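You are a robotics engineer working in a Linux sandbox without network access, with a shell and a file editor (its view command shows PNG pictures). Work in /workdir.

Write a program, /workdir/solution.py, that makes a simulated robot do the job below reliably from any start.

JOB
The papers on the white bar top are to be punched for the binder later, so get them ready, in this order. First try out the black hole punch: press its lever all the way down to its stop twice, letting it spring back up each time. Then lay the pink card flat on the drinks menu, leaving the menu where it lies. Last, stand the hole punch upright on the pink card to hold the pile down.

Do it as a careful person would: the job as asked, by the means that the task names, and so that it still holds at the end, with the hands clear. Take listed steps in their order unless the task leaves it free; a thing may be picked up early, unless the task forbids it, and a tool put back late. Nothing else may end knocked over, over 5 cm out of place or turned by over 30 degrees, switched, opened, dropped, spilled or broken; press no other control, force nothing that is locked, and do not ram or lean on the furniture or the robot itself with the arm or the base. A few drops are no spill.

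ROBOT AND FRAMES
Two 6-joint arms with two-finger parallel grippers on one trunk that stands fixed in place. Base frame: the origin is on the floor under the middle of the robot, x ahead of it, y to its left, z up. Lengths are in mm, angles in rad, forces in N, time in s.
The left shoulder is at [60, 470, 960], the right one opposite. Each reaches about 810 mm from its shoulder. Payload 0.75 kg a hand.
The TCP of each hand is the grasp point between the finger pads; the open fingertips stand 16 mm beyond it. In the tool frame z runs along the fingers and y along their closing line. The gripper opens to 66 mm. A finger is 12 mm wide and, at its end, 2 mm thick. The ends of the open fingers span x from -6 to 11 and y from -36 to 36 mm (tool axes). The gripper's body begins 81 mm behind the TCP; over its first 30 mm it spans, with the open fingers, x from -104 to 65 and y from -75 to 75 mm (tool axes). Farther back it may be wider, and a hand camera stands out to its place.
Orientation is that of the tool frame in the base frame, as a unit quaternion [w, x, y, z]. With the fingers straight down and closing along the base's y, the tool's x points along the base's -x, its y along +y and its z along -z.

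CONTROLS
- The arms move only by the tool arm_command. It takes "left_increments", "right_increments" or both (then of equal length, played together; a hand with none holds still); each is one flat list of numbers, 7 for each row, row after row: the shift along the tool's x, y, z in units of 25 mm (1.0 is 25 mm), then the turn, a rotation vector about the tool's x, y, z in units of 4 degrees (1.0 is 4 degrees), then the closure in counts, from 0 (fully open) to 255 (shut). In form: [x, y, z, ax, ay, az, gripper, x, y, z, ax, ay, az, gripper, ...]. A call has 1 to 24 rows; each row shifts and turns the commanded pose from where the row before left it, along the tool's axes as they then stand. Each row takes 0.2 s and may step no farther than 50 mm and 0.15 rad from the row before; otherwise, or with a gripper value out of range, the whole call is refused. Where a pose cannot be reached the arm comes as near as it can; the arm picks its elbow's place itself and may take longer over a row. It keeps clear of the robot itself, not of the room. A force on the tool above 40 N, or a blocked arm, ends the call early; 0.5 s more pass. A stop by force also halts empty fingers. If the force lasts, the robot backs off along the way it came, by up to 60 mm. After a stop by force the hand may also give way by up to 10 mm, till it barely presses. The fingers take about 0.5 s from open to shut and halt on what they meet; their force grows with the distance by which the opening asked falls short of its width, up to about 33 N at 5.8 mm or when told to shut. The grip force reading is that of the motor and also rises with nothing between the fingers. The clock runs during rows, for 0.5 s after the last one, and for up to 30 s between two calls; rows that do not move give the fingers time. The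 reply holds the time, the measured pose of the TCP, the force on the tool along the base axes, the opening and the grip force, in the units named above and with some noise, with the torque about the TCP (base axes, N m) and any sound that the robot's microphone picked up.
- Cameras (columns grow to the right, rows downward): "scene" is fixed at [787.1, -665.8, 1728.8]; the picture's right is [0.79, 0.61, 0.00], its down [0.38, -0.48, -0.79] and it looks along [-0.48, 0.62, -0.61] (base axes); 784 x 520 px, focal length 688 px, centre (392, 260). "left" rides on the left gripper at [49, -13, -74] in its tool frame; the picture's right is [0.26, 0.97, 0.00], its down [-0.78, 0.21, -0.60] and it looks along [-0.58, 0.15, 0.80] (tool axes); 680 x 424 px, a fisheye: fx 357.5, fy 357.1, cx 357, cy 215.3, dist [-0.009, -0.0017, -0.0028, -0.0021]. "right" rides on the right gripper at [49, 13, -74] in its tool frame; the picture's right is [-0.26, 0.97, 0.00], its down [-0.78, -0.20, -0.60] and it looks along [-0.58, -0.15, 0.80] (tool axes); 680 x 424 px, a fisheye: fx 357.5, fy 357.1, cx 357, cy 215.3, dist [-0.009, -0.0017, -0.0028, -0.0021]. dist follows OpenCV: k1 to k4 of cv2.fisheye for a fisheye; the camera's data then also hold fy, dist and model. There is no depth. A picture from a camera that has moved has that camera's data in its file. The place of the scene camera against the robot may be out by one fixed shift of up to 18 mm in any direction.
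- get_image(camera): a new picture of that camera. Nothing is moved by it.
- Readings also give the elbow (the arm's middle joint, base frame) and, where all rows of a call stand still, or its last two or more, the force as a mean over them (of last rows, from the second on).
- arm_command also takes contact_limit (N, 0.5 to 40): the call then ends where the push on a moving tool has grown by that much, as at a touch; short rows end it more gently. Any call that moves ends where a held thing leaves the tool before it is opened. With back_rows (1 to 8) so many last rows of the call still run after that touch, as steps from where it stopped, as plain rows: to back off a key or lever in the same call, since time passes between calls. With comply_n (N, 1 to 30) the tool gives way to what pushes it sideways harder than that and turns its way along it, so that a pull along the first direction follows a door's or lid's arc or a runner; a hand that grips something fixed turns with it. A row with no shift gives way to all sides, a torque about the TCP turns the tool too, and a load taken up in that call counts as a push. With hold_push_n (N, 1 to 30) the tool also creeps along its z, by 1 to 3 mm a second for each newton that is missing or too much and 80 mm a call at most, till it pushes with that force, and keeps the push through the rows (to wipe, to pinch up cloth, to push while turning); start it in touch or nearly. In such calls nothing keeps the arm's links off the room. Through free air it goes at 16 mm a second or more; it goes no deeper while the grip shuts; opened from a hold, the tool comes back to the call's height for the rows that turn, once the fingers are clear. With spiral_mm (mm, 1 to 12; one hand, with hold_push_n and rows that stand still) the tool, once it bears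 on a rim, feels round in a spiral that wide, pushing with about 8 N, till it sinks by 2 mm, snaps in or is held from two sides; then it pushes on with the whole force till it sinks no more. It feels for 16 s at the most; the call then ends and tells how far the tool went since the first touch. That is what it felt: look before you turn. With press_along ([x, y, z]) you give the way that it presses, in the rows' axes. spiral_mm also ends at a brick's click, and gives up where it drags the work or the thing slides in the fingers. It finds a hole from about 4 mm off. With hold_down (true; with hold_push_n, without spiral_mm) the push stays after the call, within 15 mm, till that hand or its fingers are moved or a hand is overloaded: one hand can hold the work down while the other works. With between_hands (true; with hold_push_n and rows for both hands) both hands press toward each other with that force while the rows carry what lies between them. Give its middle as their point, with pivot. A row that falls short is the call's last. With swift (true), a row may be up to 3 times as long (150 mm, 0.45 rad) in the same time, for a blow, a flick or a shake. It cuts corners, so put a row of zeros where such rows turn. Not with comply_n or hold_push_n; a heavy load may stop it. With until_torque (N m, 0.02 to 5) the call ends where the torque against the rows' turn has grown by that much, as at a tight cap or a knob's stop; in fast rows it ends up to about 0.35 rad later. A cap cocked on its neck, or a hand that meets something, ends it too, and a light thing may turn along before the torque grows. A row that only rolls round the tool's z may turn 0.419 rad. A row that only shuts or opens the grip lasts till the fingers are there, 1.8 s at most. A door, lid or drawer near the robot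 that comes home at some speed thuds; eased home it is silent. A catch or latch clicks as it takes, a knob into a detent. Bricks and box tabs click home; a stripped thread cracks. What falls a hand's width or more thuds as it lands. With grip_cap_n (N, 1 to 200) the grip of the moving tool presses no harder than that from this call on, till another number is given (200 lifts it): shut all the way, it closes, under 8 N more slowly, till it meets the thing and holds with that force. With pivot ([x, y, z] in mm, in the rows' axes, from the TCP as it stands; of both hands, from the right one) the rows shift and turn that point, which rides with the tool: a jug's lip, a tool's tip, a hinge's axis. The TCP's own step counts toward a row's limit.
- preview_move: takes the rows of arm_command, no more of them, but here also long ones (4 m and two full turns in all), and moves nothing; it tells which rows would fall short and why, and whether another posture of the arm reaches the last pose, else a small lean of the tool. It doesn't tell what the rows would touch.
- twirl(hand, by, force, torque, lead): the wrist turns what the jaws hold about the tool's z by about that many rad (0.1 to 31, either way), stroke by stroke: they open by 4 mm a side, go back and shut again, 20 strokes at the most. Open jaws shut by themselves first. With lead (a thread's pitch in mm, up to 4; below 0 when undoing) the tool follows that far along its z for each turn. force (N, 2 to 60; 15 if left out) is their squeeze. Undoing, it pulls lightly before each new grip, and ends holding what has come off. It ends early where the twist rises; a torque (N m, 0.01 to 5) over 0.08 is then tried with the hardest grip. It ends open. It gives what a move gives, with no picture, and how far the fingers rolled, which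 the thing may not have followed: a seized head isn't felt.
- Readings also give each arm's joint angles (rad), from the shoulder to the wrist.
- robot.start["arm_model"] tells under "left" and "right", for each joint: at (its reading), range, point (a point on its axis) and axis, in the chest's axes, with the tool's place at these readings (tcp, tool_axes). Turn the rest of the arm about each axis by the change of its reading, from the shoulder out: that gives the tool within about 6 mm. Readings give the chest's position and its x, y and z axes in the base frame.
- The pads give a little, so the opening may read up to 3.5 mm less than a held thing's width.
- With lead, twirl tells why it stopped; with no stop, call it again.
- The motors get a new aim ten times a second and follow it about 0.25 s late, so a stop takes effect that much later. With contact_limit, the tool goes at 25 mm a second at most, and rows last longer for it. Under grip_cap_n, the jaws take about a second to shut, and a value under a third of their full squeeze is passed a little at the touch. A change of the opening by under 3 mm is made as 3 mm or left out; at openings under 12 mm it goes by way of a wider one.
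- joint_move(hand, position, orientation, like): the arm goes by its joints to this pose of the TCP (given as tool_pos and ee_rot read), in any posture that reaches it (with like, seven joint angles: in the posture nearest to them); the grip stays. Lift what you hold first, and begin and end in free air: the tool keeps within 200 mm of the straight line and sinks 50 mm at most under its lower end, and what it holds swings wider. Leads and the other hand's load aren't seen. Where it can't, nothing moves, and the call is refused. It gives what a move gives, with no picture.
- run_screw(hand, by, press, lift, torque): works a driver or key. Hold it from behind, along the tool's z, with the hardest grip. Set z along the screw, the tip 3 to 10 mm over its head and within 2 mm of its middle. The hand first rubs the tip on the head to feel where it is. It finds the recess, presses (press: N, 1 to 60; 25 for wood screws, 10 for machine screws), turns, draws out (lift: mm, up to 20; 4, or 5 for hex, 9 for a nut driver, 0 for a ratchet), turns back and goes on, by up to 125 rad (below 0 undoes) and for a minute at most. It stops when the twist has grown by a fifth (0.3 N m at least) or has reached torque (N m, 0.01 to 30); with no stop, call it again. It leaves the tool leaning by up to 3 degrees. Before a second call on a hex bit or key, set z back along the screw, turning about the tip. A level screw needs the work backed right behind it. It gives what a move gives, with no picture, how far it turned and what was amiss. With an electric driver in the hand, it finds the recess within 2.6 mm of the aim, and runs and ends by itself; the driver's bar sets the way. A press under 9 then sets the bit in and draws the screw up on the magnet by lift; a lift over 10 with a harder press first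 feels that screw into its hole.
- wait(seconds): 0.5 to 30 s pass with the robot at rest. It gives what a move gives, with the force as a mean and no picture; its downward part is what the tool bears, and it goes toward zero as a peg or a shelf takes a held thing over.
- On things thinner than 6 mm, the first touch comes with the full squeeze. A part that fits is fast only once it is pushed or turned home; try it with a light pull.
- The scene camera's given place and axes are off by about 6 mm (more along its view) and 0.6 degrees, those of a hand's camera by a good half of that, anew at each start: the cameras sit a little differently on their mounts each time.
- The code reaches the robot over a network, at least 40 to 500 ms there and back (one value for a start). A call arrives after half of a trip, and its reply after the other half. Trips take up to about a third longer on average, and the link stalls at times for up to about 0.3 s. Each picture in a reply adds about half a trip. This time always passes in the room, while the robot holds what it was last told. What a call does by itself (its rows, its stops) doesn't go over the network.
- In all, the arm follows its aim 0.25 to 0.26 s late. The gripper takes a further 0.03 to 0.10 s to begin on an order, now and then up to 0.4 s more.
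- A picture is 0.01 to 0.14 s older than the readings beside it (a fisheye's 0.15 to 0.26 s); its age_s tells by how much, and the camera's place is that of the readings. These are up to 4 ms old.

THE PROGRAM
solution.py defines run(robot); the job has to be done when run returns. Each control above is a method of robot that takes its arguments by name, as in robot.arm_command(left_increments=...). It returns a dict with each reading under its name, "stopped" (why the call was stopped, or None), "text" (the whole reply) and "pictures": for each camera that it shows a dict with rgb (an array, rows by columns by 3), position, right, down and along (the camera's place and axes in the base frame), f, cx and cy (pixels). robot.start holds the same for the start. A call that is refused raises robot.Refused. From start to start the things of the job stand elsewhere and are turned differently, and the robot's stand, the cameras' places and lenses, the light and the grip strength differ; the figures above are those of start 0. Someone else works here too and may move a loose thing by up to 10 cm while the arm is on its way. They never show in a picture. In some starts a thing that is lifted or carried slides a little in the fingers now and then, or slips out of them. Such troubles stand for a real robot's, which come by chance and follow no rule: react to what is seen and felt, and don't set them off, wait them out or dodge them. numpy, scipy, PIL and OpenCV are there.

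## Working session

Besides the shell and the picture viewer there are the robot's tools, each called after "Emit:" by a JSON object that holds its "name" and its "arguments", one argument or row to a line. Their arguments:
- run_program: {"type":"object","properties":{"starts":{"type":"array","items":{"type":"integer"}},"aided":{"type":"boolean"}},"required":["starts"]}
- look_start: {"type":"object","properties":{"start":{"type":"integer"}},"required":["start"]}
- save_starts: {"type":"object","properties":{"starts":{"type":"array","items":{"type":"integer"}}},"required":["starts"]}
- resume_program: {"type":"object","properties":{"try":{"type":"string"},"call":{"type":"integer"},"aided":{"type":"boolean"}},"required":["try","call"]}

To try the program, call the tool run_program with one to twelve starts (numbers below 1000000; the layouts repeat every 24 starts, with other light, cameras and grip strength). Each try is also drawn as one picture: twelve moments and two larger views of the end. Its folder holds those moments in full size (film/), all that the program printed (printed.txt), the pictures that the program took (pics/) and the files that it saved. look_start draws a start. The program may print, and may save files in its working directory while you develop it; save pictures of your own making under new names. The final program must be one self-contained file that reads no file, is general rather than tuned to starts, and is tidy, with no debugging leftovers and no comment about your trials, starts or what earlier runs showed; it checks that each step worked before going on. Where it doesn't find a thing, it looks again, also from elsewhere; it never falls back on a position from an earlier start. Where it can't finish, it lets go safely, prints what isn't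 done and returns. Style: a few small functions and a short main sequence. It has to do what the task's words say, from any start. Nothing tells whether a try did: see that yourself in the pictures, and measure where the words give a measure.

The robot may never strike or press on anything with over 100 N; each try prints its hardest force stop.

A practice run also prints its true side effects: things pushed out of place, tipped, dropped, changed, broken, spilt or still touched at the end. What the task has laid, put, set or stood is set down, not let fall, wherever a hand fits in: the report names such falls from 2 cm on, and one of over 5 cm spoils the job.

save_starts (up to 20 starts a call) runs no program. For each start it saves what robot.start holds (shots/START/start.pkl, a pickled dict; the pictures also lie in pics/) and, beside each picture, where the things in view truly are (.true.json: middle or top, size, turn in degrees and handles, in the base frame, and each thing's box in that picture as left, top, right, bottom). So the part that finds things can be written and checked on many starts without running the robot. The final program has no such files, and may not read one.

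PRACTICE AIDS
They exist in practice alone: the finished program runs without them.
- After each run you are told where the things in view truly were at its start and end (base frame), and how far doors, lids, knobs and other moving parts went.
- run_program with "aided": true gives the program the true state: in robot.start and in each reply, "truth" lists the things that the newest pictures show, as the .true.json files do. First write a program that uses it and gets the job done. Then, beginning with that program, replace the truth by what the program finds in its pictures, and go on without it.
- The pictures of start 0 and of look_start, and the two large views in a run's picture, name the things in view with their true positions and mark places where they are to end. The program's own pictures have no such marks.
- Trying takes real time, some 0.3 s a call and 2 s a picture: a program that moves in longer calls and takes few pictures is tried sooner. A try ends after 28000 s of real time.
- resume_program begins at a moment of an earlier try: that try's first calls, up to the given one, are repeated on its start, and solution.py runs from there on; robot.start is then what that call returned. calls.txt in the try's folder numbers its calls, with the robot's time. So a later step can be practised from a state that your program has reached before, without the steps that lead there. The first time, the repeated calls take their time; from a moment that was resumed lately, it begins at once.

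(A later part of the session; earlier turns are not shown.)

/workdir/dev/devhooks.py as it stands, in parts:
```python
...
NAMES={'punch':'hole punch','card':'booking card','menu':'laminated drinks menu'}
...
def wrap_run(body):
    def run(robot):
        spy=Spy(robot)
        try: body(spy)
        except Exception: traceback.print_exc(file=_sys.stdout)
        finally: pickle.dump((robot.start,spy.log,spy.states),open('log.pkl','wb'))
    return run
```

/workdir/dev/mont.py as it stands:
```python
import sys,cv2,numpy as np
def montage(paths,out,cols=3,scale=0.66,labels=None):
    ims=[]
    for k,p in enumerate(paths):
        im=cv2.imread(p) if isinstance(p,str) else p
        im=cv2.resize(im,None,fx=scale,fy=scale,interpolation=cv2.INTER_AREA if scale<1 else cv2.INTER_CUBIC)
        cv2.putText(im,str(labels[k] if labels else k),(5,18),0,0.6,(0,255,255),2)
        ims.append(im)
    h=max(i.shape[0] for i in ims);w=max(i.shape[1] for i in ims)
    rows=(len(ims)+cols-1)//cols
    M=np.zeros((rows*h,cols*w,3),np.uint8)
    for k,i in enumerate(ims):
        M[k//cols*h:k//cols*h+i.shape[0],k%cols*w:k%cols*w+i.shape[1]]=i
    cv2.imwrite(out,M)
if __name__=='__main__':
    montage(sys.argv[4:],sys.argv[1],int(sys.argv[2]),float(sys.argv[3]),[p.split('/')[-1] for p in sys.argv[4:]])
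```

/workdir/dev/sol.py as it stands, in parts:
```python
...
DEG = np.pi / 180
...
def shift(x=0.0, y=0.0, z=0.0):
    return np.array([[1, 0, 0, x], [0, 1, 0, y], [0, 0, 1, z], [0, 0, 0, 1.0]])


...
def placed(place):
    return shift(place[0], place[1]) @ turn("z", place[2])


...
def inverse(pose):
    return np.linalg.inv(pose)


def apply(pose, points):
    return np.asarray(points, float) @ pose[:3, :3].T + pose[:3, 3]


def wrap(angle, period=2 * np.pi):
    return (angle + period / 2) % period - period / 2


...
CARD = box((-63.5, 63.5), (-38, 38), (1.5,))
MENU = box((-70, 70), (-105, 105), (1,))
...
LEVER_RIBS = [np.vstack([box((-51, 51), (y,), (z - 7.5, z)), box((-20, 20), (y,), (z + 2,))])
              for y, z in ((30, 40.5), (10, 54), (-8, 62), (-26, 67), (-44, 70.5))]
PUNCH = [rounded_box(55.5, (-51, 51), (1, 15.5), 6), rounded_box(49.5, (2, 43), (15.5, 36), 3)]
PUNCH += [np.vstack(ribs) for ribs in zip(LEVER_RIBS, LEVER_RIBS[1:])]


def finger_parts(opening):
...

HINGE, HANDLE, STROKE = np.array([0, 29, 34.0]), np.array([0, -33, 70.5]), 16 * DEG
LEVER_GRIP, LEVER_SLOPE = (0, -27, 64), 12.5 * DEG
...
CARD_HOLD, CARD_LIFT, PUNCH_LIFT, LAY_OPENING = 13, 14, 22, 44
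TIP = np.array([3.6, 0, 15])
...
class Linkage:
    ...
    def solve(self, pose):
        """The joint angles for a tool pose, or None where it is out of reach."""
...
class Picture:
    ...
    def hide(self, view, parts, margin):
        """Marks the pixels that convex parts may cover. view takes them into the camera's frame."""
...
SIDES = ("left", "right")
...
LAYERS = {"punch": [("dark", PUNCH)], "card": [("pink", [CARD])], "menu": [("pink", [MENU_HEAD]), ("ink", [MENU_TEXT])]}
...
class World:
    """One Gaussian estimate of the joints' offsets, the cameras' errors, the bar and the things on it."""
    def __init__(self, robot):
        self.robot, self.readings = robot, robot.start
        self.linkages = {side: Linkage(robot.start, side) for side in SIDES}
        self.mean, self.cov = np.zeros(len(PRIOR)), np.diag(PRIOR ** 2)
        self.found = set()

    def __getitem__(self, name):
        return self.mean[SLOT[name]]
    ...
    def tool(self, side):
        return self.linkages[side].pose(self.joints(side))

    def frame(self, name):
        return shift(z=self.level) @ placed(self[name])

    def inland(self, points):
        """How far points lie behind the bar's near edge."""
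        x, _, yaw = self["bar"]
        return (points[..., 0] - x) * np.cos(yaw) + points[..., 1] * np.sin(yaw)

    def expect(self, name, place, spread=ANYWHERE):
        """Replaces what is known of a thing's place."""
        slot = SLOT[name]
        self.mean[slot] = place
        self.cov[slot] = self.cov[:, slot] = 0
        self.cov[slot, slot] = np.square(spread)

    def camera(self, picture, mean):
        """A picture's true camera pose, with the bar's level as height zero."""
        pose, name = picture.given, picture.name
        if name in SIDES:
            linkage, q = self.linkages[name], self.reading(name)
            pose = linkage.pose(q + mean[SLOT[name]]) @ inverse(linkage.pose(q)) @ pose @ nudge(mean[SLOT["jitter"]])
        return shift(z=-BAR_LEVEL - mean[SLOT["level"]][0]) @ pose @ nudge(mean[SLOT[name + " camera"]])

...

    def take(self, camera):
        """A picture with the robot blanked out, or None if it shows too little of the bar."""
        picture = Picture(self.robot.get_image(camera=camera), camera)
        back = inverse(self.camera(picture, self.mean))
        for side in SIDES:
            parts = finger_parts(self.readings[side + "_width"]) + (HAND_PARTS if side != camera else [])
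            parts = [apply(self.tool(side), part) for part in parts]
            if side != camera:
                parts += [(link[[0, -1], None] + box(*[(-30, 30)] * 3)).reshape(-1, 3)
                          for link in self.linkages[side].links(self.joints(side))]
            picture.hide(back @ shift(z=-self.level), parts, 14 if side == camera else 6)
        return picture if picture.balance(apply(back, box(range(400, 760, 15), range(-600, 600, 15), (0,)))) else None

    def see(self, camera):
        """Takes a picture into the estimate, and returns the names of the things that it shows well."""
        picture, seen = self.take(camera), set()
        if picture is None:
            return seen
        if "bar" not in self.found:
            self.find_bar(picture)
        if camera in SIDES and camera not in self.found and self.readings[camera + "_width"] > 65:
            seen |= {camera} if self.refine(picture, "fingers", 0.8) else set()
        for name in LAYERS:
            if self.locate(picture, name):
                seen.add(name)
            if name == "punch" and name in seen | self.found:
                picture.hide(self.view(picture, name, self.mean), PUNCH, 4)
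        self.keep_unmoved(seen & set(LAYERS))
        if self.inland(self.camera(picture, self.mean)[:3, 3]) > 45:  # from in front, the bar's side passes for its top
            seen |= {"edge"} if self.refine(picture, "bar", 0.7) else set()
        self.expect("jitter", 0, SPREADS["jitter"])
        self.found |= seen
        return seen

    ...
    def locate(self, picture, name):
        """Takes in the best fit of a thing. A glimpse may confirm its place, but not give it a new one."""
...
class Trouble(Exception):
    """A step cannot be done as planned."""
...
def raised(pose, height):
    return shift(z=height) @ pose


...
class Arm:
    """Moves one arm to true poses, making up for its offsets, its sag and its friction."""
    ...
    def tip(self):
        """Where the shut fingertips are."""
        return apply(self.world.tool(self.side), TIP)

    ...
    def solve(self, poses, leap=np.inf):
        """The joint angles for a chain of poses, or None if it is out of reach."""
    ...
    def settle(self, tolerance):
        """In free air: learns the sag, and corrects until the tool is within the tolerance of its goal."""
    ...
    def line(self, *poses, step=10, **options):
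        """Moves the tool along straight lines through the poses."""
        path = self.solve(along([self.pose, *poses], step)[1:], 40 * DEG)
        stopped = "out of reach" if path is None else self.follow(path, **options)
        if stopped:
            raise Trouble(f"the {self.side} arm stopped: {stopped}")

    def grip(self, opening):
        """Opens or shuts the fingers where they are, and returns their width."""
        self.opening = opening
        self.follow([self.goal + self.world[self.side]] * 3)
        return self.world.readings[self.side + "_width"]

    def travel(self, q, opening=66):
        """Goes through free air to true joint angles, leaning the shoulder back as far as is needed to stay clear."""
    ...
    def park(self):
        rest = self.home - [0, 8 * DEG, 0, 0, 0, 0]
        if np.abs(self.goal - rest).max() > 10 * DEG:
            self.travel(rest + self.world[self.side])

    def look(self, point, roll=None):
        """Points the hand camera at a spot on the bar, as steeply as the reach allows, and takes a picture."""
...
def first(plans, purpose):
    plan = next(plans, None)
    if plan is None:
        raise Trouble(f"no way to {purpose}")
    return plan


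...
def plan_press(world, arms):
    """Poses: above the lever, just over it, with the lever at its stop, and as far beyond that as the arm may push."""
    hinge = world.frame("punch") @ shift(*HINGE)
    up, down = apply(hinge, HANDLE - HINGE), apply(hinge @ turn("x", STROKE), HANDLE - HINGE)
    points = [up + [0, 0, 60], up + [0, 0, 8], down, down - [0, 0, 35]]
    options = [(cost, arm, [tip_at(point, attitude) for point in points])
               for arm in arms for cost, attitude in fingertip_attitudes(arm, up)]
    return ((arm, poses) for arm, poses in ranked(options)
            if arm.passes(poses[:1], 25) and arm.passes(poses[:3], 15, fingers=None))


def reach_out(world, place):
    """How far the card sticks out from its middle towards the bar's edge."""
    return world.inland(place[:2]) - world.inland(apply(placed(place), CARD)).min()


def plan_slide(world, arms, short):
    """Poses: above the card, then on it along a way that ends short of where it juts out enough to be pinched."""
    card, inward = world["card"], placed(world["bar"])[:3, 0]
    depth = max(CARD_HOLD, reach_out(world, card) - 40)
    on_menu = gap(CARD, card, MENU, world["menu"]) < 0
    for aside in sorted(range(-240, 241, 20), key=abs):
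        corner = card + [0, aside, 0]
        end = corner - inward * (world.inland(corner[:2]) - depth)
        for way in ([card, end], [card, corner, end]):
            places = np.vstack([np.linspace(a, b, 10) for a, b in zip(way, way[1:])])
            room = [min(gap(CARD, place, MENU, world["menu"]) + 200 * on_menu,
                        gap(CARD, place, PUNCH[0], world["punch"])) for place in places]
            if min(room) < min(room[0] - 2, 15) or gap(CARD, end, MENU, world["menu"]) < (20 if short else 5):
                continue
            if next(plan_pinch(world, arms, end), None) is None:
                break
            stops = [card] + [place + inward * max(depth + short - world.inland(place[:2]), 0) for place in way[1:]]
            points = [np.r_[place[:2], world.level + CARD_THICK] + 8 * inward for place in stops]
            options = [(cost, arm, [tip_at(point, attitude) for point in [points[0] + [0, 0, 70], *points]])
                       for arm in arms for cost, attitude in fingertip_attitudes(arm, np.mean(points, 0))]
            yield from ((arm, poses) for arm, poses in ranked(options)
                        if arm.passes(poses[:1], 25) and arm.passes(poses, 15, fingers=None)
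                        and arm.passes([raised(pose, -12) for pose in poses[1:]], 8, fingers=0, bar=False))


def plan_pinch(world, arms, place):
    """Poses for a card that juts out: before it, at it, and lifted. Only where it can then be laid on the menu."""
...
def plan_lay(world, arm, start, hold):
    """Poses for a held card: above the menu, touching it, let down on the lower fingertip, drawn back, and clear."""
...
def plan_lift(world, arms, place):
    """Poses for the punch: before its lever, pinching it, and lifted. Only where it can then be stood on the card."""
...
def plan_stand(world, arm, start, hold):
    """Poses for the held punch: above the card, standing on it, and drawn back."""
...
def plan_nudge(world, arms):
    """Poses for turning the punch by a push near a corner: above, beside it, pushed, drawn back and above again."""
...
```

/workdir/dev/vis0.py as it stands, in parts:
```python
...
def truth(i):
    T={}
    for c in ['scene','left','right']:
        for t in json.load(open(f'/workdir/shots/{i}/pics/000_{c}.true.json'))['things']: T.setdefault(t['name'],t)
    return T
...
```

View /workdir/runs/006_start0/film.png

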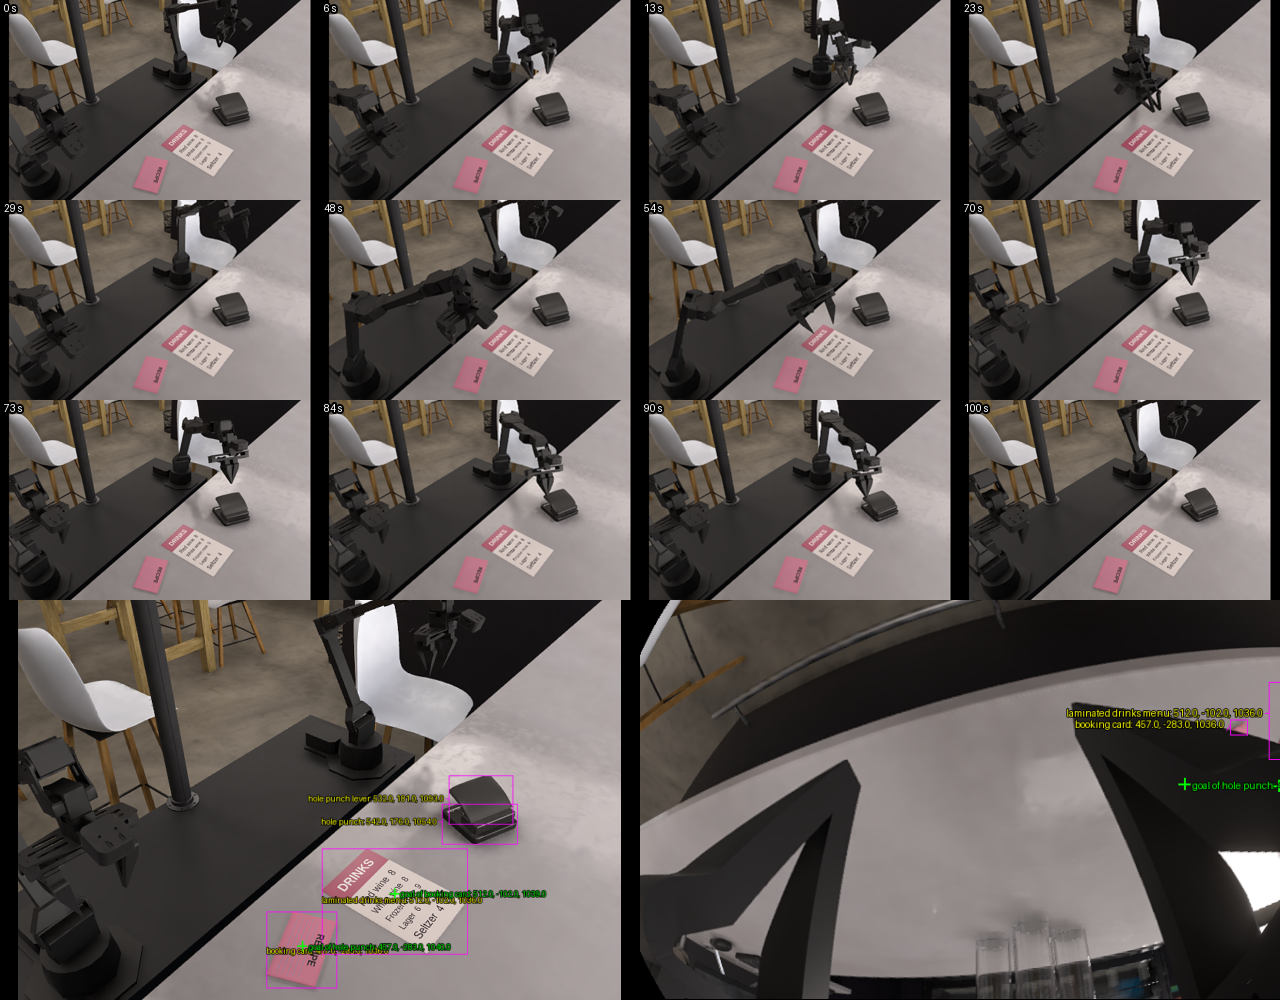

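```bash
cd /workdir/dev; python3 - <<'EOF'
import re
p='src/10_geometry.py';s=open(p).read()
s=s.replace("np.array([0, -33, 70.5])","np.array([0, -30, 70.0])")
s=s.replace("PUNCH += [np.vstack(ribs) for ribs in zip(LEVER_RIBS, LEVER_RIBS[1:])]\n","PUNCH += [np.vstack(ribs) for ribs in zip(LEVER_RIBS, LEVER_RIBS[1:])]\nSHAPES = {\"punch\": PUNCH, \"card\": [CARD], \"menu\": [MENU]}\n")
open(p,'w').write(s)
p='src/40_world.py';s=open(p).read()
s=s.replace("""        self.found = set()
""","""        self.found = set()
        self.held = {}  # name: the side that holds it, and its pose in the tool frame
""")
s=s.replace('''    def take(self, camera):
        """A picture with the robot blanked out, or None if it shows too little of the bar."""''','''    def take(self, camera):
        """A picture with the robot blanked out, or None if it shows too little of the bar."""''')
s=s.replace("""        for name in LAYERS:
            if self.locate(picture, name):""","""        for name, (side, hold) in self.held.items():
            picture.hide(self.carried(picture, name), SHAPES[name], 10)
        for name in LAYERS:
            if name in self.held:
                continue
            if self.locate(picture, name):""")
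s=s.replace("for name, (side, hold) in self.held.items():","for name in self.held:")
s=s.replace('''    def take(self, camera):''','''    def carried(self, picture, name):
        """The pose of a held thing in a picture's camera frame."""
        side, hold = self.held[name]
        return inverse(self.camera(picture, self.mean)) @ raised(self.tool(side) @ hold, -self.level)

    def take(self, camera):''')
open(p,'w').write(s)
p='src/60_plans.py';s=open(p).read()
s=s.replace('''"""Poses: above the lever, just over it, with the lever at its stop, and as far beyond that as the arm may push."""''','''"""Poses: above the lever, just over it, with the lever at its stop, and as far beyond that as may be asked."""''')
s=s.replace("down - [0, 0, 35]]","down - [0, 0, 66]]")
open(p,'w').write(s)
EOF
cat > src/70_steps.py <<'EOF'


# ------------------------------------------------------------------------------------------- steps

def survey(world, arms):
    """Finds the things, and has each hand look at them from several sides, which calibrates it."""
    world.see("scene")
    for arm, own, way in zip(arms, ("punch", "card"), (1, -1)):
        for y in way * np.array([400, 200, 0]):
            if not set(LAYERS) <= world.found:
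                arm.look([world["bar"][0] + 180, y], 0)
        for name, roll in (("menu", -130), (own, -50), (own, 40), ("menu", 120)):
            if name in world.found:
                arm.look(world[name], way * roll * DEG)
        arm.park()
    missing = {*LAYERS, "edge"} - world.found
    if missing:
        raise Trouble("cannot find the " + " or the ".join(sorted(missing)))


def alone(arms, arm):
    for other in arms:
        if other is not arm:
            other.park()
    return arm


def find(world, arms, name):
    """Looks for a thing from above, then from other sides, and then anywhere on the bar."""
    nearest = sorted(arms, key=lambda arm: np.linalg.norm(arm.linkage.shoulder[:2] - world[name][:2]))
    for arm, roll in product(nearest, (None, -70 * DEG, 70 * DEG)):
        if name in alone(arms, arm).look(world[name], roll) or name in world.see("scene"):
            return
    alone(arms, None)
    world.found.remove(name)
    world.expect(name, world[name])
    survey(world, arms)


def apart(place, other):
    """How far the corners of a thing lie from those of the same thing at another place."""
    return np.hypot(*(place - other)[:2]) + 70 * abs(wrap(place[2] - other[2]))


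def approach(world, arms, name, planner, opening):
    """Brings a hand to the first pose of a plan for a thing, and plans anew if the thing has been moved meanwhile."""
    confirmed = False
    for _ in range(5):
        place = world[name]
        arm, poses = first(planner(), f"get at the {name}")
        alone(arms, arm).travel(arm.linkage.solve(poses[0]), opening)
        arm.settle(2)
        if name not in world.see(arm.side) | world.see("scene") and not confirmed:
            find(world, arms, name)
            confirmed = True
        elif apart(world[name], place) < 10:
            return arm, [placed(world[name]) @ inverse(placed(place)) @ pose for pose in poses]
    raise Trouble(f"the {name} is not where it was seen")


def press_lever(world, arms):
    """Presses the lever with the shut fingertips until it sinks no further, and lets it spring back."""
    arm, (above, over, down, _) = approach(world, arms, "punch", lambda: plan_press(world, arms), 0)
    stop, heights = apply(down, TIP)[2], []
    arm.line(over)
    arm.settle(2)
    for depth in range(0, 67, 6):
        arm.line(raised(down, -depth))
        heights.append(arm.tip[2] - stop)
        stalled = len(heights) > 2 and heights[-3] - heights[-1] < 1.2
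        if stalled or heights[-1] < -8 or np.linalg.norm(world.readings[arm.side + "_ft_force"]) > 33:
            break
    arm.line(down, over, above)
    world.expect("punch", world["punch"], [4, 4, 3 * DEG])
    if abs(heights[-1]) > 7:
        raise Trouble("the lever did not reach its stop")


def slide_card(world, arms):
    """Drags the card with a fingertip until it juts out over the bar's edge."""
    for _ in range(5):
        excess = world.inland(world["card"][:2]) - pinch_depth(world, world["card"])
        if excess < 6 and next(plan_pinch(world, arms, world["card"]), None):
            return
        short = 14 if excess > 40 else 0
        arm, (_, *way) = approach(world, arms, "card", lambda: plan_slide(world, arms, short), 0)
        arm.line(raised(way[0], 8))
        arm.settle(2)
        arm.line(*[raised(pose, -10) for pose in way], raised(way[-1], 40), step=8)
        world.expect("card", world["card"] + [*(way[-1] - way[0])[:2, 3], 0], [20, 20, 20 * DEG])
        find(world, arms, "card")
    raise Trouble("the card does not slide to the edge")


def take(world, arm, name, poses):
    """Pinches a thing by its faces and lifts it. Returns its pose in the tool frame."""
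    _, at, lifted = poses
    arm.line(at @ shift(z=-30))
    arm.settle(1.5)
    arm.line(at)
    arm.settle(1.5)
    arm.grip(0)
    hold = inverse(arm.pose) @ world.frame(name)
    world.held[name] = arm.side, hold
    arm.line(lifted, step=5)
    arm.settle(3)
    return hold


def carry(world, arm, onto, planner):
    """Brings a held thing above another, and follows that one if it has been moved meanwhile. Returns the plan's poses."""
    for _ in range(4):
        place = world[onto]
        _, poses = first(planner(), f"reach the {onto}")
        arm.line(poses[0], step=12)
        arm.settle(3)
        world.see("scene")
        if apart(world[onto], place) < 10:
            return poses
    raise Trouble(f"the {onto} is not where it was seen")


def lay_card(world, arms):
    """Takes the card off the bar's edge and lays it on the menu."""
    slide_card(world, arms)
    arm, poses = approach(world, arms, "card", lambda: plan_pinch(world, arms, world["card"]), 36)
    hold = take(world, arm, "card", poses)
    _, touch, low, back, clear = carry(world, arm, "menu", lambda: plan_lay(world, arm, arm.pose, hold))
    arm.line(touch, step=5)
    arm.grip(24)
    del world.held["card"]
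    arm.line(low, step=5, opening=LAY_OPENING)
    arm.line(back, clear, step=5)
    x, y = (touch @ hold)[:2, 3]
    world.expect("card", [x, y, np.arctan2(*(touch @ hold)[1::-1, 0])], [20, 20, 20 * DEG])
    find(world, arms, "card")


def stand_punch(world, arms):
    """Takes the punch by its lever and stands it on the card."""
    for _ in range(8):
        if next(plan_lift(world, arms, world["punch"]), None):
            break
        end = first(plan_nudge(world, arms), "turn the punch")[2]
        arm, (_, beside, *rest) = approach(world, arms, "punch", lambda: (plan[:2] for plan in plan_nudge(world, arms)), 0)
        arm.line(beside)
        arm.settle(2)
        arm.line(*rest, step=6)
        world.expect("punch", end, [20, 20, 20 * DEG])
        find(world, arms, "punch")
    arm, poses = approach(world, arms, "punch", lambda: plan_lift(world, arms, world["punch"]), 44)
    sag = arm.sag
    hold = take(world, arm, "punch", poses)
    _, standing, back = carry(world, arm, "card", lambda: plan_stand(world, arm, arm.pose, hold))
    arm.line(standing, step=4)
    arm.line(raised(standing, -8), step=4)
    arm.grip(44)
    del world.held["punch"]
    arm.line(standing)
    arm.settle(2)
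    arm.line(back)
    x, y = (standing @ hold)[:2, 3]
    world.expect("punch", [x, y, np.arctan2(*(standing @ hold)[1::-1, 0])], [20, 20, 20 * DEG])
    find(world, arms, "punch")
EOF
python3 - <<'EOF'
p='/workdir/dev/src/60_plans.py';s=open(p).read()
s=s.replace('''def reach_out(world, place):
    """How far the card sticks out from its middle towards the bar's edge."""
    return world.inland(place[:2]) - world.inland(apply(placed(place), CARD)).min()
''','''def pinch_depth(world, place):
    """How far behind the bar's edge the card's middle is to lie, so that it juts out enough but does not fall."""
    return max(CARD_HOLD, world.inland(place[:2]) - world.inland(apply(placed(place), CARD)).min() - 40)
''').replace("depth = max(CARD_HOLD, reach_out(world, card) - 40)","depth = pinch_depth(world, card)")
open(p,'w').write(s)
EOF
cat > e5.py <<'EOF'
def T(w,tag):
    r=w.robot;r.get_image(camera='scene')
    print('   TRUTH',tag,*[f"{n} {t['centre']} yaw {t['yaw']} tilt {t['tilt']}" for n in NAMES for t in [r.truth[NAMES[n]]]])
def _tr(name):
    f=getattr(Arm,name)
    def g(a,*p,**k):
        r=f(a,*p,**k)
        if a.world.held or getattr(a,'_was',0): T(a.world,name);a.world.robot.get_image(camera=a.side)
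        a._was=3 if a.world.held else max(getattr(a,'_was',0)-1,0)
        return r
    setattr(Arm,name,g)
_tr('line');_tr('grip')
def body(robot):
    w=World(robot);arms=[Arm(w,h) for h in SIDES]
    survey(w,arms)
    press_lever(w,arms);press_lever(w,arms)
    lay_card(w,arms)
    stand_punch(w,arms)
    alone(arms,None)
run=wrap_run(body)
EOF
./build.sh; cat sol.py devhooks.py e5.py > ../solution.py; python3 -c "import ast;ast.parse(open('/workdir/solution.py').read())"; export OMP_NUM_THREADS=1; python3 t_plan.py 0 3
```

```text
0 press l az-36 dip55 | slide r az28 dip65 [-93.   0.] n1 | pinch r az0 dip-0 lift az0 dip28 | lay az22 dip55 [ -0. -12.] yaw45 | lift l az-16 dip15 sw16 | stand az-30 dip15 0.5
3 press l az-19 dip65 | slide r az37 dip65 [-93.   0.] n1 | pinch r az0 dip-0 lift az0 dip25 | lay az46 dip55 [  0. -12.] yaw0 | lift l az-38 dip15 sw-16 | stand az-70 dip15 0.4
```

Emit:
{"name": "run_program", "arguments": {
  "starts": [0,3],
  "aided": true
}}

```text
start 0: the program ran to its end; ended at 83 s after 40 calls; force stops 1, the hardest at 40 N; side effects: hole punch lever is still touched; picture: runs/007_start0/film.png
truly, at the start (base frame, mm): hole punch lever middle [518.0, 134.0, 1093.0], turned to -0.0 degrees (shut 0.0, open 16.0); booking card middle [457.0, -283.0, 1036.0], turned -68.0 degrees; laminated drinks menu middle [512.0, -102.0, 1036.0], turned 89.0 degrees; hole punch middle [527.0, 128.0, 1054.0], turned -122.0 degrees; tall glass middle [735.0, -510.0, 1110.0], turned 180.0 degrees
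truly, at the end (base frame, mm): hole punch lever middle [516.0, 135.0, 1084.0], turned to 12.4 degrees (shut 0.0, open 16.0); booking card middle [457.0, -283.0, 1036.0], turned -68.0 degrees; laminated drinks menu middle [512.0, -102.0, 1036.0], turned 89.0 degrees; hole punch middle [528.0, 127.0, 1054.0], turned -122.0 degrees
truly, parts that move: hole punch lever turns from 0 (shut) to 16 (open) degrees: -0 at the start, -0 to 16 on the way, 12.4 at the end
bar [335.8   0.5] lev 1037.3
[30] t=73   line l tip [505.  143.3  77.3] miss [ 1.3 -2.9 -0.6] dq [ 0.3  0.5 -0.6 -0.5  0.   0.5] F [20.6, -13.9, 10.9] w 0.0 25.9
[32] t=76   line l tip [496.5 150.7  65.6] miss [-0.7  0.5 13.4] dq [-0.1 -1.1 -0.4  0.2 -0.2 -0.3] F [17.9, -13.2, 14.0] w 0.0 25.4
[33] t=76   line l tip [496.1 151.   63.3] miss [-1.1  0.9 17. ] dq [-0.1 -1.4 -0.4  0.2 -0.3 -0.3] F [14.7, -11.6, 15.2] w 0.0 26.1
[34] t=77   line l tip [495.5 151.5  62.8] miss [-1.7  1.3 22.5] dq [-0.1 -1.9 -0.6  0.2 -0.1 -0.3] F [13.8, -10.0, 17.4] w 0.0 25.7
[35] t=78   line l tip [494.7 152.   60.2] miss [-2.5  1.9 25.9] dq [-0.1 -2.3 -0.5  0.3 -0.2 -0.3] F [10.8, -8.2, 17.7] w 0.0 25.5
[36] t=79   line l tip [494.4 152.2  58.1] miss [-2.8  2.1 29.8] dq [-0.1 -2.6 -0.7  0.3  0.  -0.3] F [8.6, -7.2, 19.6] w 0.0 25.4
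[37] t=80   line l tip [494.3 152.3  55.8] miss [-2.9  2.2 33.5] dq [-0.1 -2.9 -0.9  0.3  0.2 -0.3] F [7.5, -4.5, 20.0] w 0.0 25.9
[38] t=81   line l tip [493.9 152.6  55.4] miss [-3.3  2.4 39.1] dq [-0.1 -3.5 -0.7  0.3 -0.3 -0.3] F [4.9, -4.3, 24.2] w 0.0 25.7
[39] t=82   line l tip [494.2 152.   54.4] miss [-3.   1.9 44.1] dq [-0.1 -3.8 -1.1  0.6 -0.1 -0.5] F [-2.3, 0.4, 26.1] w 0.0 25.7
   !! stopped 40 stopped in row 1 (left hand): the force on the tool passed its limit at 40 N (the readings are from after the stop); the commanded pose is now the measured one | time_s: 82.8 left_tool_pos: [485.6, 151.1, 1112.7] left_ee_rot: [0.338, 0.296, 0.886, -0.115] left_ft_force: [-0.7, 0.6, 2.2] left_moment: [0.03, 0.25, -0.03] left_width: 0.8 left_grasp_force: 2.0 lef
[40] t=83   line l tip [495.3 150.8  59.3] miss [0. 0. 0.] dq [0. 0. 0. 0. 0. 0.] F [-0.7, 0.6, 2.2] w 0.8 2.0
Traceback (most recent call last):
  File "solution.py", line 1092, in run
    try: body(spy)
         ~~~~^^^^^
  File "solution.py", line 1111, in body
    press_lever(w,arms);press_lever(w,arms)
    ~~~~~~~~~~~^^^^^^^^
  File "solution.py", line 954, in press_lever
    arm.line(raised(down, -depth))
    ~~~~~~~~^^^^^^^^^^^^^^^^^^^^^^
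  File "solution.py", line 1102, in g
    r=f(a,*p,**k)
  File "solution.py", line 1085, in g
    try: return f(a,*p,**k)
                ~^^^^^^^^^^
  File "solution.py", line 648, in line
    raise Trouble(f"the {self.side} arm stopped: {stopped}")
<run_path>.Trouble: the left arm stopped: stopped in row 1 (left hand): the force on the tool passed its limit at 40 N (the readings are from after the stop); the commanded pose is now the measured one

start 3: the program ran to its end; ended at 257 s after 159 calls; force stops 0; side effects: none; picture: runs/007_start3/film.png
truly, at the start (base frame, mm): hole punch lever middle [491.0, 318.0, 1093.0], turned to -0.0 degrees (shut 0.0, open 16.0); booking card middle [471.0, -188.0, 1036.0], turned 20.0 degrees; laminated drinks menu middle [445.0, 48.0, 1036.0], turned 66.0 degrees; hole punch middle [501.0, 314.0, 1054.0], turned -112.0 degrees; tall glass middle [690.0, -322.0, 1110.0], turned 180.0 degrees
truly, at the end (base frame, mm): hole punch lever middle [458.0, 51.0, 1096.0], turned to -0.0 degrees (shut 0.0, open 16.0); booking card middle [457.0, 44.0, 1037.0], turned 64.0 degrees; laminated drinks menu middle [445.0, 48.0, 1035.0], turned 66.0 degrees; hole punch middle [464.0, 42.0, 1057.0], turned -146.0 degrees
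truly, parts that move: hole punch lever turns from 0 (shut) to 16 (open) degrees: -0 at the start, -0 to 16 on the way, -0 at the end
.5] w 9.0 31.2
[130] t=224   line l tip [482.3 318.8  72.2] miss [ 2.1 -2.2 -9.1] dq [ 0.4  1.   0.5  1.5 -0.4 -1.8] F [3.8, -1.0, -11.8] w 9.0 31.1
   TRUTH line punch [503.0, 314.0, 1066.0] yaw -112.0 tilt 2 card [456.0, 46.0, 1037.0] yaw 63.0 tilt 0 menu [445.0, 48.0, 1036.0] yaw 66.0 tilt 0
[134] t=231   line l tip [440.2  62.8  83.3] miss [-2.7  1.3 -0.4] dq [ 0.1 -0.5  0.7  0.  -0.1 -0.4] F [-14.0, 8.9, -6.8] w 9.0 31.0
   TRUTH line punch [459.0, 46.0, 1076.0] yaw -146.0 tilt 2 card [456.0, 46.0, 1037.0] yaw 63.0 tilt 0 menu [445.0, 48.0, 1036.0] yaw 66.0 tilt 0
[138] t=232 see s e punch err [ 30.2 271.7  34.8] card err [-6.3  4.3  0.8] menu err [-5.7  3.7  1.2] bar [325.9   0.6] lev 1040.8
[139] t=234   line l tip [443.7  60.1  65.5] miss [ 0.7 -1.4  3.7] dq [ 0.1  0.1 -0.4  0.4  0.  -0.3] F [2.2, -0.4, 5.4] w 9.0 31.0
   TRUTH line punch [463.0, 44.0, 1059.0] yaw -146.0 tilt 1 card [456.0, 46.0, 1039.0] yaw 63.0 tilt 1 menu [445.0, 48.0, 1035.0] yaw 66.0 tilt 0
[142] t=236   line l tip [444.8  59.4  64.6] miss [ 1.8 -2.1 10.9] dq [ 0.1 -0.1 -1.   1.   0.   0.4] F [1.3, 0.6, 7.7] w 9.0 31.6
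   TRUTH line punch [464.0, 42.0, 1057.0] yaw -146.0 tilt 0 card [457.0, 44.0, 1037.0] yaw 64.0 tilt 0 menu [445.0, 48.0, 1035.0] yaw 66.0 tilt 0
[145] t=239   grip l tip [445.6  60.1  61. ] miss [ 2.6 -1.4  7.2] dq [ 0.1 -0.  -0.8  0.4 -0.3  0.2] F [0.7, 1.2, 4.2] w 44.1 0.0
   TRUTH grip punch [464.0, 42.0, 1057.0] yaw -146.0 tilt 0 card [457.0, 44.0, 1037.0] yaw 64.0 tilt 0 menu [445.0, 48.0, 1035.0] yaw 66.0 tilt 0
[148] t=240   line l tip [443.3  60.3  66.4] miss [ 0.3 -1.2  4.7] dq [ 0.2 -0.2 -0.4  0.1 -0.3  0.4] F [1.0, 0.3, -7.7] w 44.1 0.1
   TRUTH line punch [464.0, 42.0, 1057.0] yaw -146.0 tilt 0 card [457.0, 44.0, 1037.0] yaw 64.0 tilt 0 menu [445.0, 48.0, 1035.0] yaw 66.0 tilt 0
[154] t=246   line l tip [421.  120.   77.7] miss [-2.2 -1.1 -1. ] dq [ 0.2 -0.1  0.2 -0.3 -0.   0.5] F [13.8, -9.2, 0.6] w 44.1 0.0
   TRUTH line punch [464.0, 42.0, 1057.0] yaw -146.0 tilt 0 card [457.0, 44.0, 1037.0] yaw 64.0 tilt 0 menu [445.0, 48.0, 1035.0] yaw 66.0 tilt 0
[157] t=252   travel l tip [420.3  94.  158.7] miss [-0.3  0.9 -1.8] dq [ 0.1  0.1 -0.1 -0.4  0.4  0.5] F [-16.4, 12.8, -16.3] w 66.0 0.1
[158] t=252 see l emp punch err [-8.6  2.6  1.5] card err [-7.1  6.2 -0.2] menu err [-5.5  3.5  1.2] bar [326.1   0.6] lev 1040.8
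[159] t=257   travel l tip [254.7 473.4 137. ] miss [-3.3 -0.2  3. ] dq [-0.9 -0.9  0.   1.   0.  -0.7] F [10.2, -1.1, 10.2] w 66.0 0.1
```

```bash
cd /workdir; grep -v "travel" runs/007_start3/printed.txt | sed -n '10,200p' | sed 's/ menu \[445.*//; s/bar \[.*lev/lev/' | cut -c1-170 | head -75
```

```text
[28] t=64 see l mp punch err [-5.5  3.4  0.9] card err [0.2 6.  1. ] menu err [-1.4  4.1  1.2] lev 1038.6
[29] t=64 see s cemp punch err [-5.7  2.7  0.8] card err [-0.5  5.5  1. ] menu err [-2.1  3.8  1.1] lev 1038.6
[30] t=68   line l tip [467.3 326.1  78.7] miss [-0.1 -1.4  1.1] dq [ 0.1  0.1 -0.3  0.2  0.2  0.5] F [16.5, -7.7, 9.5] w 0.0 24.4
[31] t=69   line l tip [459.4 329.3  63.1] miss [-0.8 -0.9 11.2] dq [ 0.1 -1.3 -0.1  0.  -0.7  0.1] F [16.1, -5.2, 13.2] w 0.0 24.1
[32] t=70   line l tip [459.5 329.3  60.6] miss [-0.7 -1.  14.7] dq [ 0.1 -1.4 -0.6  0.  -0.3  0.1] F [14.1, -5.6, 15.5] w 0.0 24.7
[33] t=71   line l tip [458.9 329.5  57.8] miss [-1.3 -0.7 17.9] dq [ 0.1 -1.7 -0.7  0.  -0.2  0.1] F [11.1, -4.8, 17.3] w 0.0 24.1
[34] t=72   line l tip [458.3 329.7  56.3] miss [-1.9 -0.5 22.4] dq [ 0.1 -2.1 -1.   0.   0.1  0. ] F [7.6, -3.0, 19.2] w 0.0 24.2
[35] t=73   line l tip [457.6 330.   53.1] miss [-2.6 -0.3 25.2] dq [ 0.1 -2.5 -1.   0.   0.1 -0.1] F [4.5, -3.2, 20.6] w 0.0 23.9
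[36] t=74   line l tip [457.5 330.   53.1] miss [-2.7 -0.3 31.2] dq [ 0.1 -3.2 -1.1  0.  -0.1 -0.1] F [2.3, -3.5, 27.2] w 0.0 24.3
[37] t=74   line l tip [458.  330.6  53.5] miss [-2.2  0.4 37.6] dq [ 0.1 -3.6 -1.7 -0.2  0.2  0.2] F [0.5, 0.9, 34.7] w 0.0 24.5
[38] t=78   line l tip [465.5 326.1 128.8] miss [-1.8 -1.4 -0.8] dq [ 0.5 -0.3  0.5 -0.5 -0.1  0.2] F [-13.5, 5.4, -13.7] w 0.0 24.2
[40] t=79 see l mp punch err [-7.4  3.1  1.4] card err [-0.9  5.6  1. ] menu err [-2.6  3.8  1.1] lev 1038.9
[41] t=79 see s cemp punch err [-7.1  2.3  1.1] card err [-1.3  5.5  1.1] menu err [-3.3  3.8  1.2] lev 1038.9
[42] t=82   line l tip [468.1 327.   79.8] miss [ 2.2 -0.1  2.1] dq [-0.4  0.4 -0.8  0.7  0.3 -0. ] F [15.3, -4.7, 9.4] w 0.0 24.0
[44] t=84   line l tip [460.2 329.8  63. ] miss [ 1.4  0.  11. ] dq [ 0.2 -0.9 -0.6 -0.5 -0.5 -0. ] F [16.7, -4.9, 14.0] w 0.0 24.6
[45] t=85   line l tip [459.  330.2  59.5] miss [ 0.2  0.4 13.5] dq [ 0.2 -1.4 -0.4 -0.5 -0.6 -0. ] F [15.2, -4.6, 15.6] w 0.0 23.8
[46] t=86   line l tip [458.3 330.4  57.3] miss [-0.5  0.6 17.3] dq [ 0.2 -1.7 -0.6 -0.5 -0.4 -0. ] F [14.7, -6.8, 15.9] w 0.0 24.4
[47] t=87   line l tip [457.2 330.8  54.6] miss [-1.6  1.  20.6] dq [ 0.2 -2.2 -0.6 -0.5 -0.3 -0. ] F [11.8, -4.8, 18.0] w 0.0 24.0
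[48] t=88   line l tip [457.6 330.6  52.9] miss [-1.2  0.8 24.8] dq [ 0.2 -2.6 -0.6 -0.5 -0.6 -0. ] F [10.7, -4.6, 21.4] w 0.0 24.2
[49] t=89   line l tip [457.3 331.1  52.8] miss [-1.4  1.4 30.7] dq [ 0.1 -3.2 -1.  -0.5 -0.4 -0. ] F [6.9, -3.6, 26.3] w 0.0 23.9
[50] t=90   line l tip [457.5 331.   52.4] miss [-1.3  1.3 36.3] dq [ 0.1 -3.6 -1.3 -0.5 -0.3  0.2] F [1.6, -0.7, 33.7] w 0.0 24.1
[51] t=93   line l tip [464.3 326.6 129.1] miss [-1.6 -0.4 -0.6] dq [ 0.3 -0.3  0.4 -0.3 -0.1 -0.1] F [-13.2, 5.3, -13.8] w 0.0 24.4
[56] t=102 see r cm punch err [-7.1  2.3  1.1] card err [-1.6  5.5  1.1] menu err [-3.6  3.8  1.1] lev 1039.2
[57] t=102 see s cemp punch err [-7.   1.9  0.9] card err [-1.8  5.4  1.1] menu err [-3.8  3.8  1.1] lev 1039.2
[58] t=106   line r tip [ 475.5 -182.3    5.4] miss [-1.8  0.2 -3.8] dq [ 0.1 -0.   0.6  0.  -0.3 -0.1] F [16.2, 10.8, 5.8] w 0.0 23.9
[62] t=113   line r tip [ 381.2 -183.2   39.8] miss [-3.3  0.2 -1.4] dq [ 0.4 -0.3  0.5 -0.1 -0.   0.2] F [-3.6, -3.8, -8.5] w 0.0 24.6
[64] t=119 see r c punch err [-7.3  1.7  0.8] card err [-2.   4.4  0.2] menu err [-4.2  3.5  1.1] lev 1039.4
[68] t=126 see r cm punch err [-7.2  1.8  0.9] card err [-0.7  4.3  0.2] menu err [-4.   3.7  1.1] lev 1039.4
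[69] t=126 see s cemp punch err [-7.3  1.7  0.8] card err [-1.   4.2  0.3] menu err [-4.2  3.6  1.1] lev 1039.5
[70] t=129   line r tip [ 399.7 -184.1    9.9] miss [0.7 0.6 0.4] dq [-0.2  0.1 -0.1  0.4 -0.1 -0.2] F [6.6, 6.4, 3.1] w 0.0 24.4
[71] t=133   line r tip [ 367.5 -186.2   38.8] miss [-3.5 -1.2 -2.7] dq [ 0.3 -0.2  0.6 -0.2  0.3  0. ] F [-3.2, -2.9, -9.5] w 0.0 24.1
[73] t=138 see r c punch err [-7.4  1.6  0.8] card err [-1.9  4.3  0.3] menu err [-4.5  3.5  1.1] lev 1039.7
[77] t=151 see r  punch err [-7.4  1.6  0.8] card err [-1.9  4.3  0.3] menu err [-4.5  3.5  1.1] lev 1039.7
[78] t=151 see s cemp punch err [-7.4  1.5  0.8] card err [-2.2  3.9  0.3] menu err [-4.5  3.5  1.1] lev 1039.7
[79] t=153   line r tip [ 292.4 -183.    -7.2] miss [ 0.1  2.8 -7.9] dq [-0.   0.5 -0.1  0.7 -1.4  0.5] F [-2.8, -2.4, -7.7] w 36.0 0.0
[84] t=158   line r tip [ 321.8 -185.     0. ] miss [-0.5  0.5 -0.7] dq [ 0.1  0.4 -0.  -0.2  0.4  0.8] F [-4.2, -10.9, 1.4] w 36.0 0.1
[85] t=159   grip r tip [ 322.4 -183.4   -2. ] miss [ 0.1  2.  -2.8] dq [ 0.   0.5 -0.  -0.3 -0.2 -0. ] F [-2.2, -6.4, -0.2] w 1.2 30.5
[86] t=163   line r tip [ 329.5 -186.7   64. ] miss [-2.9 -1.3  1.9] dq [ 0.4 -1.1  0.9 -0.3 -0.5 -0.2] F [-2.3, 0.3, -7.6] w 1.2 30.9
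   TRUTH line punch [501.0, 314.0, 1054.0] yaw -112.0 tilt 0 card [370.0, -189.0, 1084.0] yaw 25.0 tilt 24
[90] t=169   line r tip [429.9  23.8  60.5] miss [ 1.8  0.7 -2.7] dq [ 0.1  0.5 -0.2 -1.5  0.3  1. ] F [-8.8, -13.2, -3.3] w 1.2 31.0
   TRUTH line punch [501.0, 314.0, 1054.0] yaw -112.0 tilt 0 card [462.0, 47.0, 1080.0] yaw 68.0 tilt 24
[94] t=170 see s emp punch err [-7.5  1.5  0.8] card err [ -95.4 -234.1  -46.7] menu err [-4.7  3.5  1.2] lev 1039.8
[95] t=172   line r tip [428.9  23.1  53.3] miss [ 0.9 -0.   4.2] dq [-0.  -0.1 -0.3 -0.5  0.1  0.9] F [1.5, 4.6, 5.9] w 1.2 31.2
   TRUTH line punch [501.0, 314.0, 1054.0] yaw -112.0 tilt 0 card [461.0, 46.0, 1073.0] yaw 68.0 tilt 24
[98] t=175   grip r tip [429.   23.1  53.4] miss [1.  0.  4.3] dq [-0.  -0.1 -0.3 -0.9 -0.1  1. ] F [0.6, -1.4, 0.0] w 24.3 0.2
   TRUTH grip punch [501.0, 314.0, 1054.0] yaw -112.0 tilt 0 card [461.0, 45.0, 1062.0] yaw 68.0 tilt 25
[101] t=178   line r tip [421.   16.5  20.2] miss [-0.7 -0.1  2.6] dq [-0.  -0.6  0.6  0.3 -0.7 -0.3] F [-13.6, -19.5, -9.5] w 44.4 0.1
   TRUTH line punch [501.0, 314.0, 1054.0] yaw -112.0 tilt 0 card [456.0, 45.0, 1043.0] yaw 64.0 tilt 6
[104] t=183   line r tip [397.7  -4.3  78.8] miss [-3.6 -0.3  1.2] dq [ 0.2 -0.8  1.   0.2 -0.5 -0.3] F [-13.3, -19.8, -12.7] w 44.4 0.0
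   TRUTH line punch [501.0, 314.0, 1054.0] yaw -112.0 tilt 0 card [456.0, 46.0, 1037.0] yaw 63.0 tilt 0
[111] t=197 see l cem punch err [-7.5  1.3  0.8] card err [-5.2  4.1  0.8] menu err [-4.6  3.3  1.1] lev 1040.0
[117] t=209 see l p punch err [-8.8  1.7  0.8] card err [-6.2  4.4  0.9] menu err [-5.6  3.7  1.2] lev 1040.8
[118] t=209 see s cemp punch err [-8.8  1.7  0.8] card err [-6.3  4.3  0.8] menu err [-5.7  3.7  1.2] lev 1040.8
[119] t=212   line l tip [456.6 337.   61.7] miss [-0.5 -1.4 -5.4] dq [ 0.2  0.4  0.5  0.4  0.  -0.5] F [-11.4, 3.6, -2.8] w 45.0 0.0
[124] t=217   line l tip [480.9 322.5  56.9] miss [ 0.6  1.5 -2.4] dq [-0.5  0.3 -0.1 -0.7  0.6  0.4] F [-11.9, 2.2, -3.1] w 45.0 0.0
[129] t=222   grip l tip [479.4 319.3  60.5] miss [-0.9 -1.7  1.2] dq [ 0.4 -0.2  0.1  0.5 -0.5 -0.6] F [4.9, 2.0, -0.5] w 9.0 31.2
[130] t=224   line l tip [482.3 318.8  72.2] miss [ 2.1 -2.2 -9.1] dq [ 0.4  1.   0.5  1.5 -0.4 -1.8] F [3.8, -1.0, -11.8] w 9.0 31.1
   TRUTH line punch [503.0, 314.0, 1066.0] yaw -112.0 tilt 2 card [456.0, 46.0, 1037.0] yaw 63.0 tilt 0
[134] t=231   line l tip [440.2  62.8  83.3] miss [-2.7  1.3 -0.4] dq [ 0.1 -0.5  0.7  0.  -0.1 -0.4] F [-14.0, 8.9, -6.8] w 9.0 31.0
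   TRUTH line punch [459.0, 46.0, 1076.0] yaw -146.0 tilt 2 card [456.0, 46.0, 1037.0] yaw 63.0 tilt 0
[138] t=232 see s e punch err [ 30.2 271.7  34.8] card err [-6.3  4.3  0.8] menu err [-5.7  3.7  1.2] lev 1040.8
[139] t=234   line l tip [443.7  60.1  65.5] miss [ 0.7 -1.4  3.7] dq [ 0.1  0.1 -0.4  0.4  0.  -0.3] F [2.2, -0.4, 5.4] w 9.0 31.0
   TRUTH line punch [463.0, 44.0, 1059.0] yaw -146.0 tilt 1 card [456.0, 46.0, 1039.0] yaw 63.0 tilt 1
[142] t=236   line l tip [444.8  59.4  64.6] miss [ 1.8 -2.1 10.9] dq [ 0.1 -0.1 -1.   1.   0.   0.4] F [1.3, 0.6, 7.7] w 9.0 31.6
   TRUTH line punch [464.0, 42.0, 1057.0] yaw -146.0 tilt 0 card [457.0, 44.0, 1037.0] yaw 64.0 tilt 0
[145] t=239   grip l tip [445.6  60.1  61. ] miss [ 2.6 -1.4  7.2] dq [ 0.1 -0.  -0.8  0.4 -0.3  0.2] F [0.7, 1.2, 4.2] w 44.1 0.0
   TRUTH grip punch [464.0, 42.0, 1057.0] yaw -146.0 tilt 0 card [457.0, 44.0, 1037.0] yaw 64.0 tilt 0
[148] t=240   line l tip [443.3  60.3  66.4] miss [ 0.3 -1.2  4.7] dq [ 0.2 -0.2 -0.4  0.1 -0.3  0.4] F [1.0, 0.3, -7.7] w 44.1 0.1
   TRUTH line punch [464.0, 42.0, 1057.0] yaw -146.0 tilt 0 card [457.0, 44.0, 1037.0] yaw 64.0 tilt 0
[154] t=246   line l tip [421.  120.   77.7] miss [-2.2 -1.1 -1. ] dq [ 0.2 -0.1  0.2 -0.3 -0.   0.5] F [13.8, -9.2, 0.6] w 44.1 0.0
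   TRUTH line punch [464.0, 42.0, 1057.0] yaw -146.0 tilt 0 card [457.0, 44.0, 1037.0] yaw 64.0 tilt 0
[158] t=252 see l emp punch err [-8.6  2.6  1.5] card err [-7.1  6.2 -0.2] menu err [-5.5  3.5  1.2] lev 1040.8
```

View /workdir/runs/007_start3/film.png

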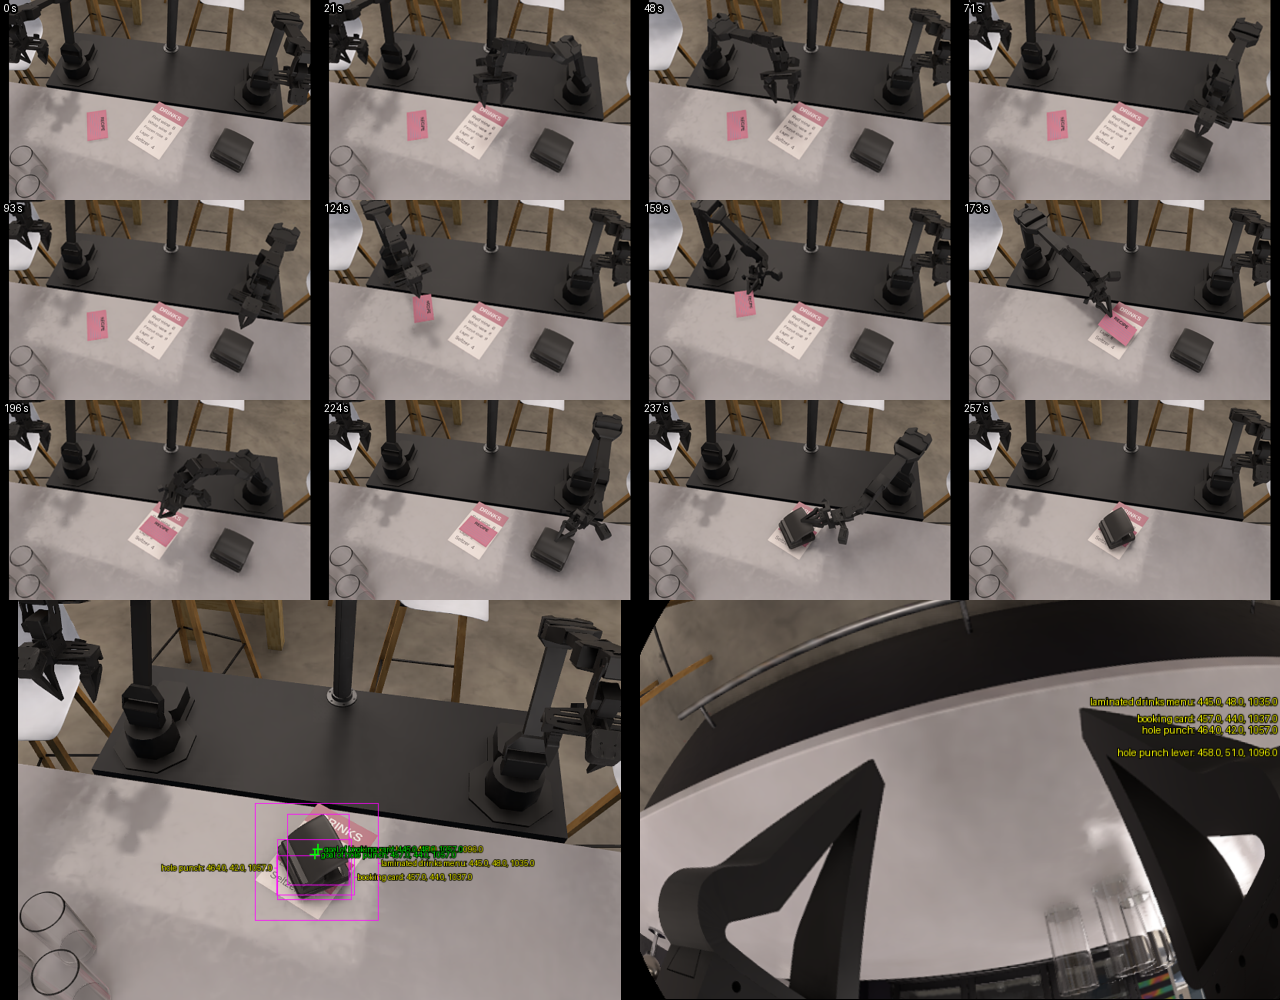

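```bash
cd /workdir; ls runs/007_start3/pics | grep png | tr '\n' ' '; cd runs/007_start3/pics; python3 /workdir/dev/mont.py /tmp/m.png 3 0.62 $(ls *.png | grep -E "right|left" | tail -14 | head -12)
```

```text
000_left.png 000_right.png 000_scene.png 001_scene.png 005_left.png 007_left.png 010_left.png 013_left.png 019_right.png 021_right.png 024_right.png 028_right.png 037_left.png 038_scene.png 051_left.png 052_scene.png 070_right.png 071_scene.png 079_right.png 084_right.png 085_scene.png 090_right.png 095_right.png 096_scene.png 106_scene.png 107_right.png 110_scene.png 111_right.png 113_scene.png 115_scene.png 116_right.png 118_scene.png 119_right.png 121_scene.png 122_right.png 124_scene.png 125_right.png 131_left.png 138_left.png 139_scene.png 153_scene.png 154_left.png 157_scene.png 158_left.png 160_scene.png 162_scene.png 163_left.png 165_scene.png 166_left.png 168_scene.png 169_left.png 171_scene.png 172_left.png 177_scene.png 178_left.png 180_left.png 
```

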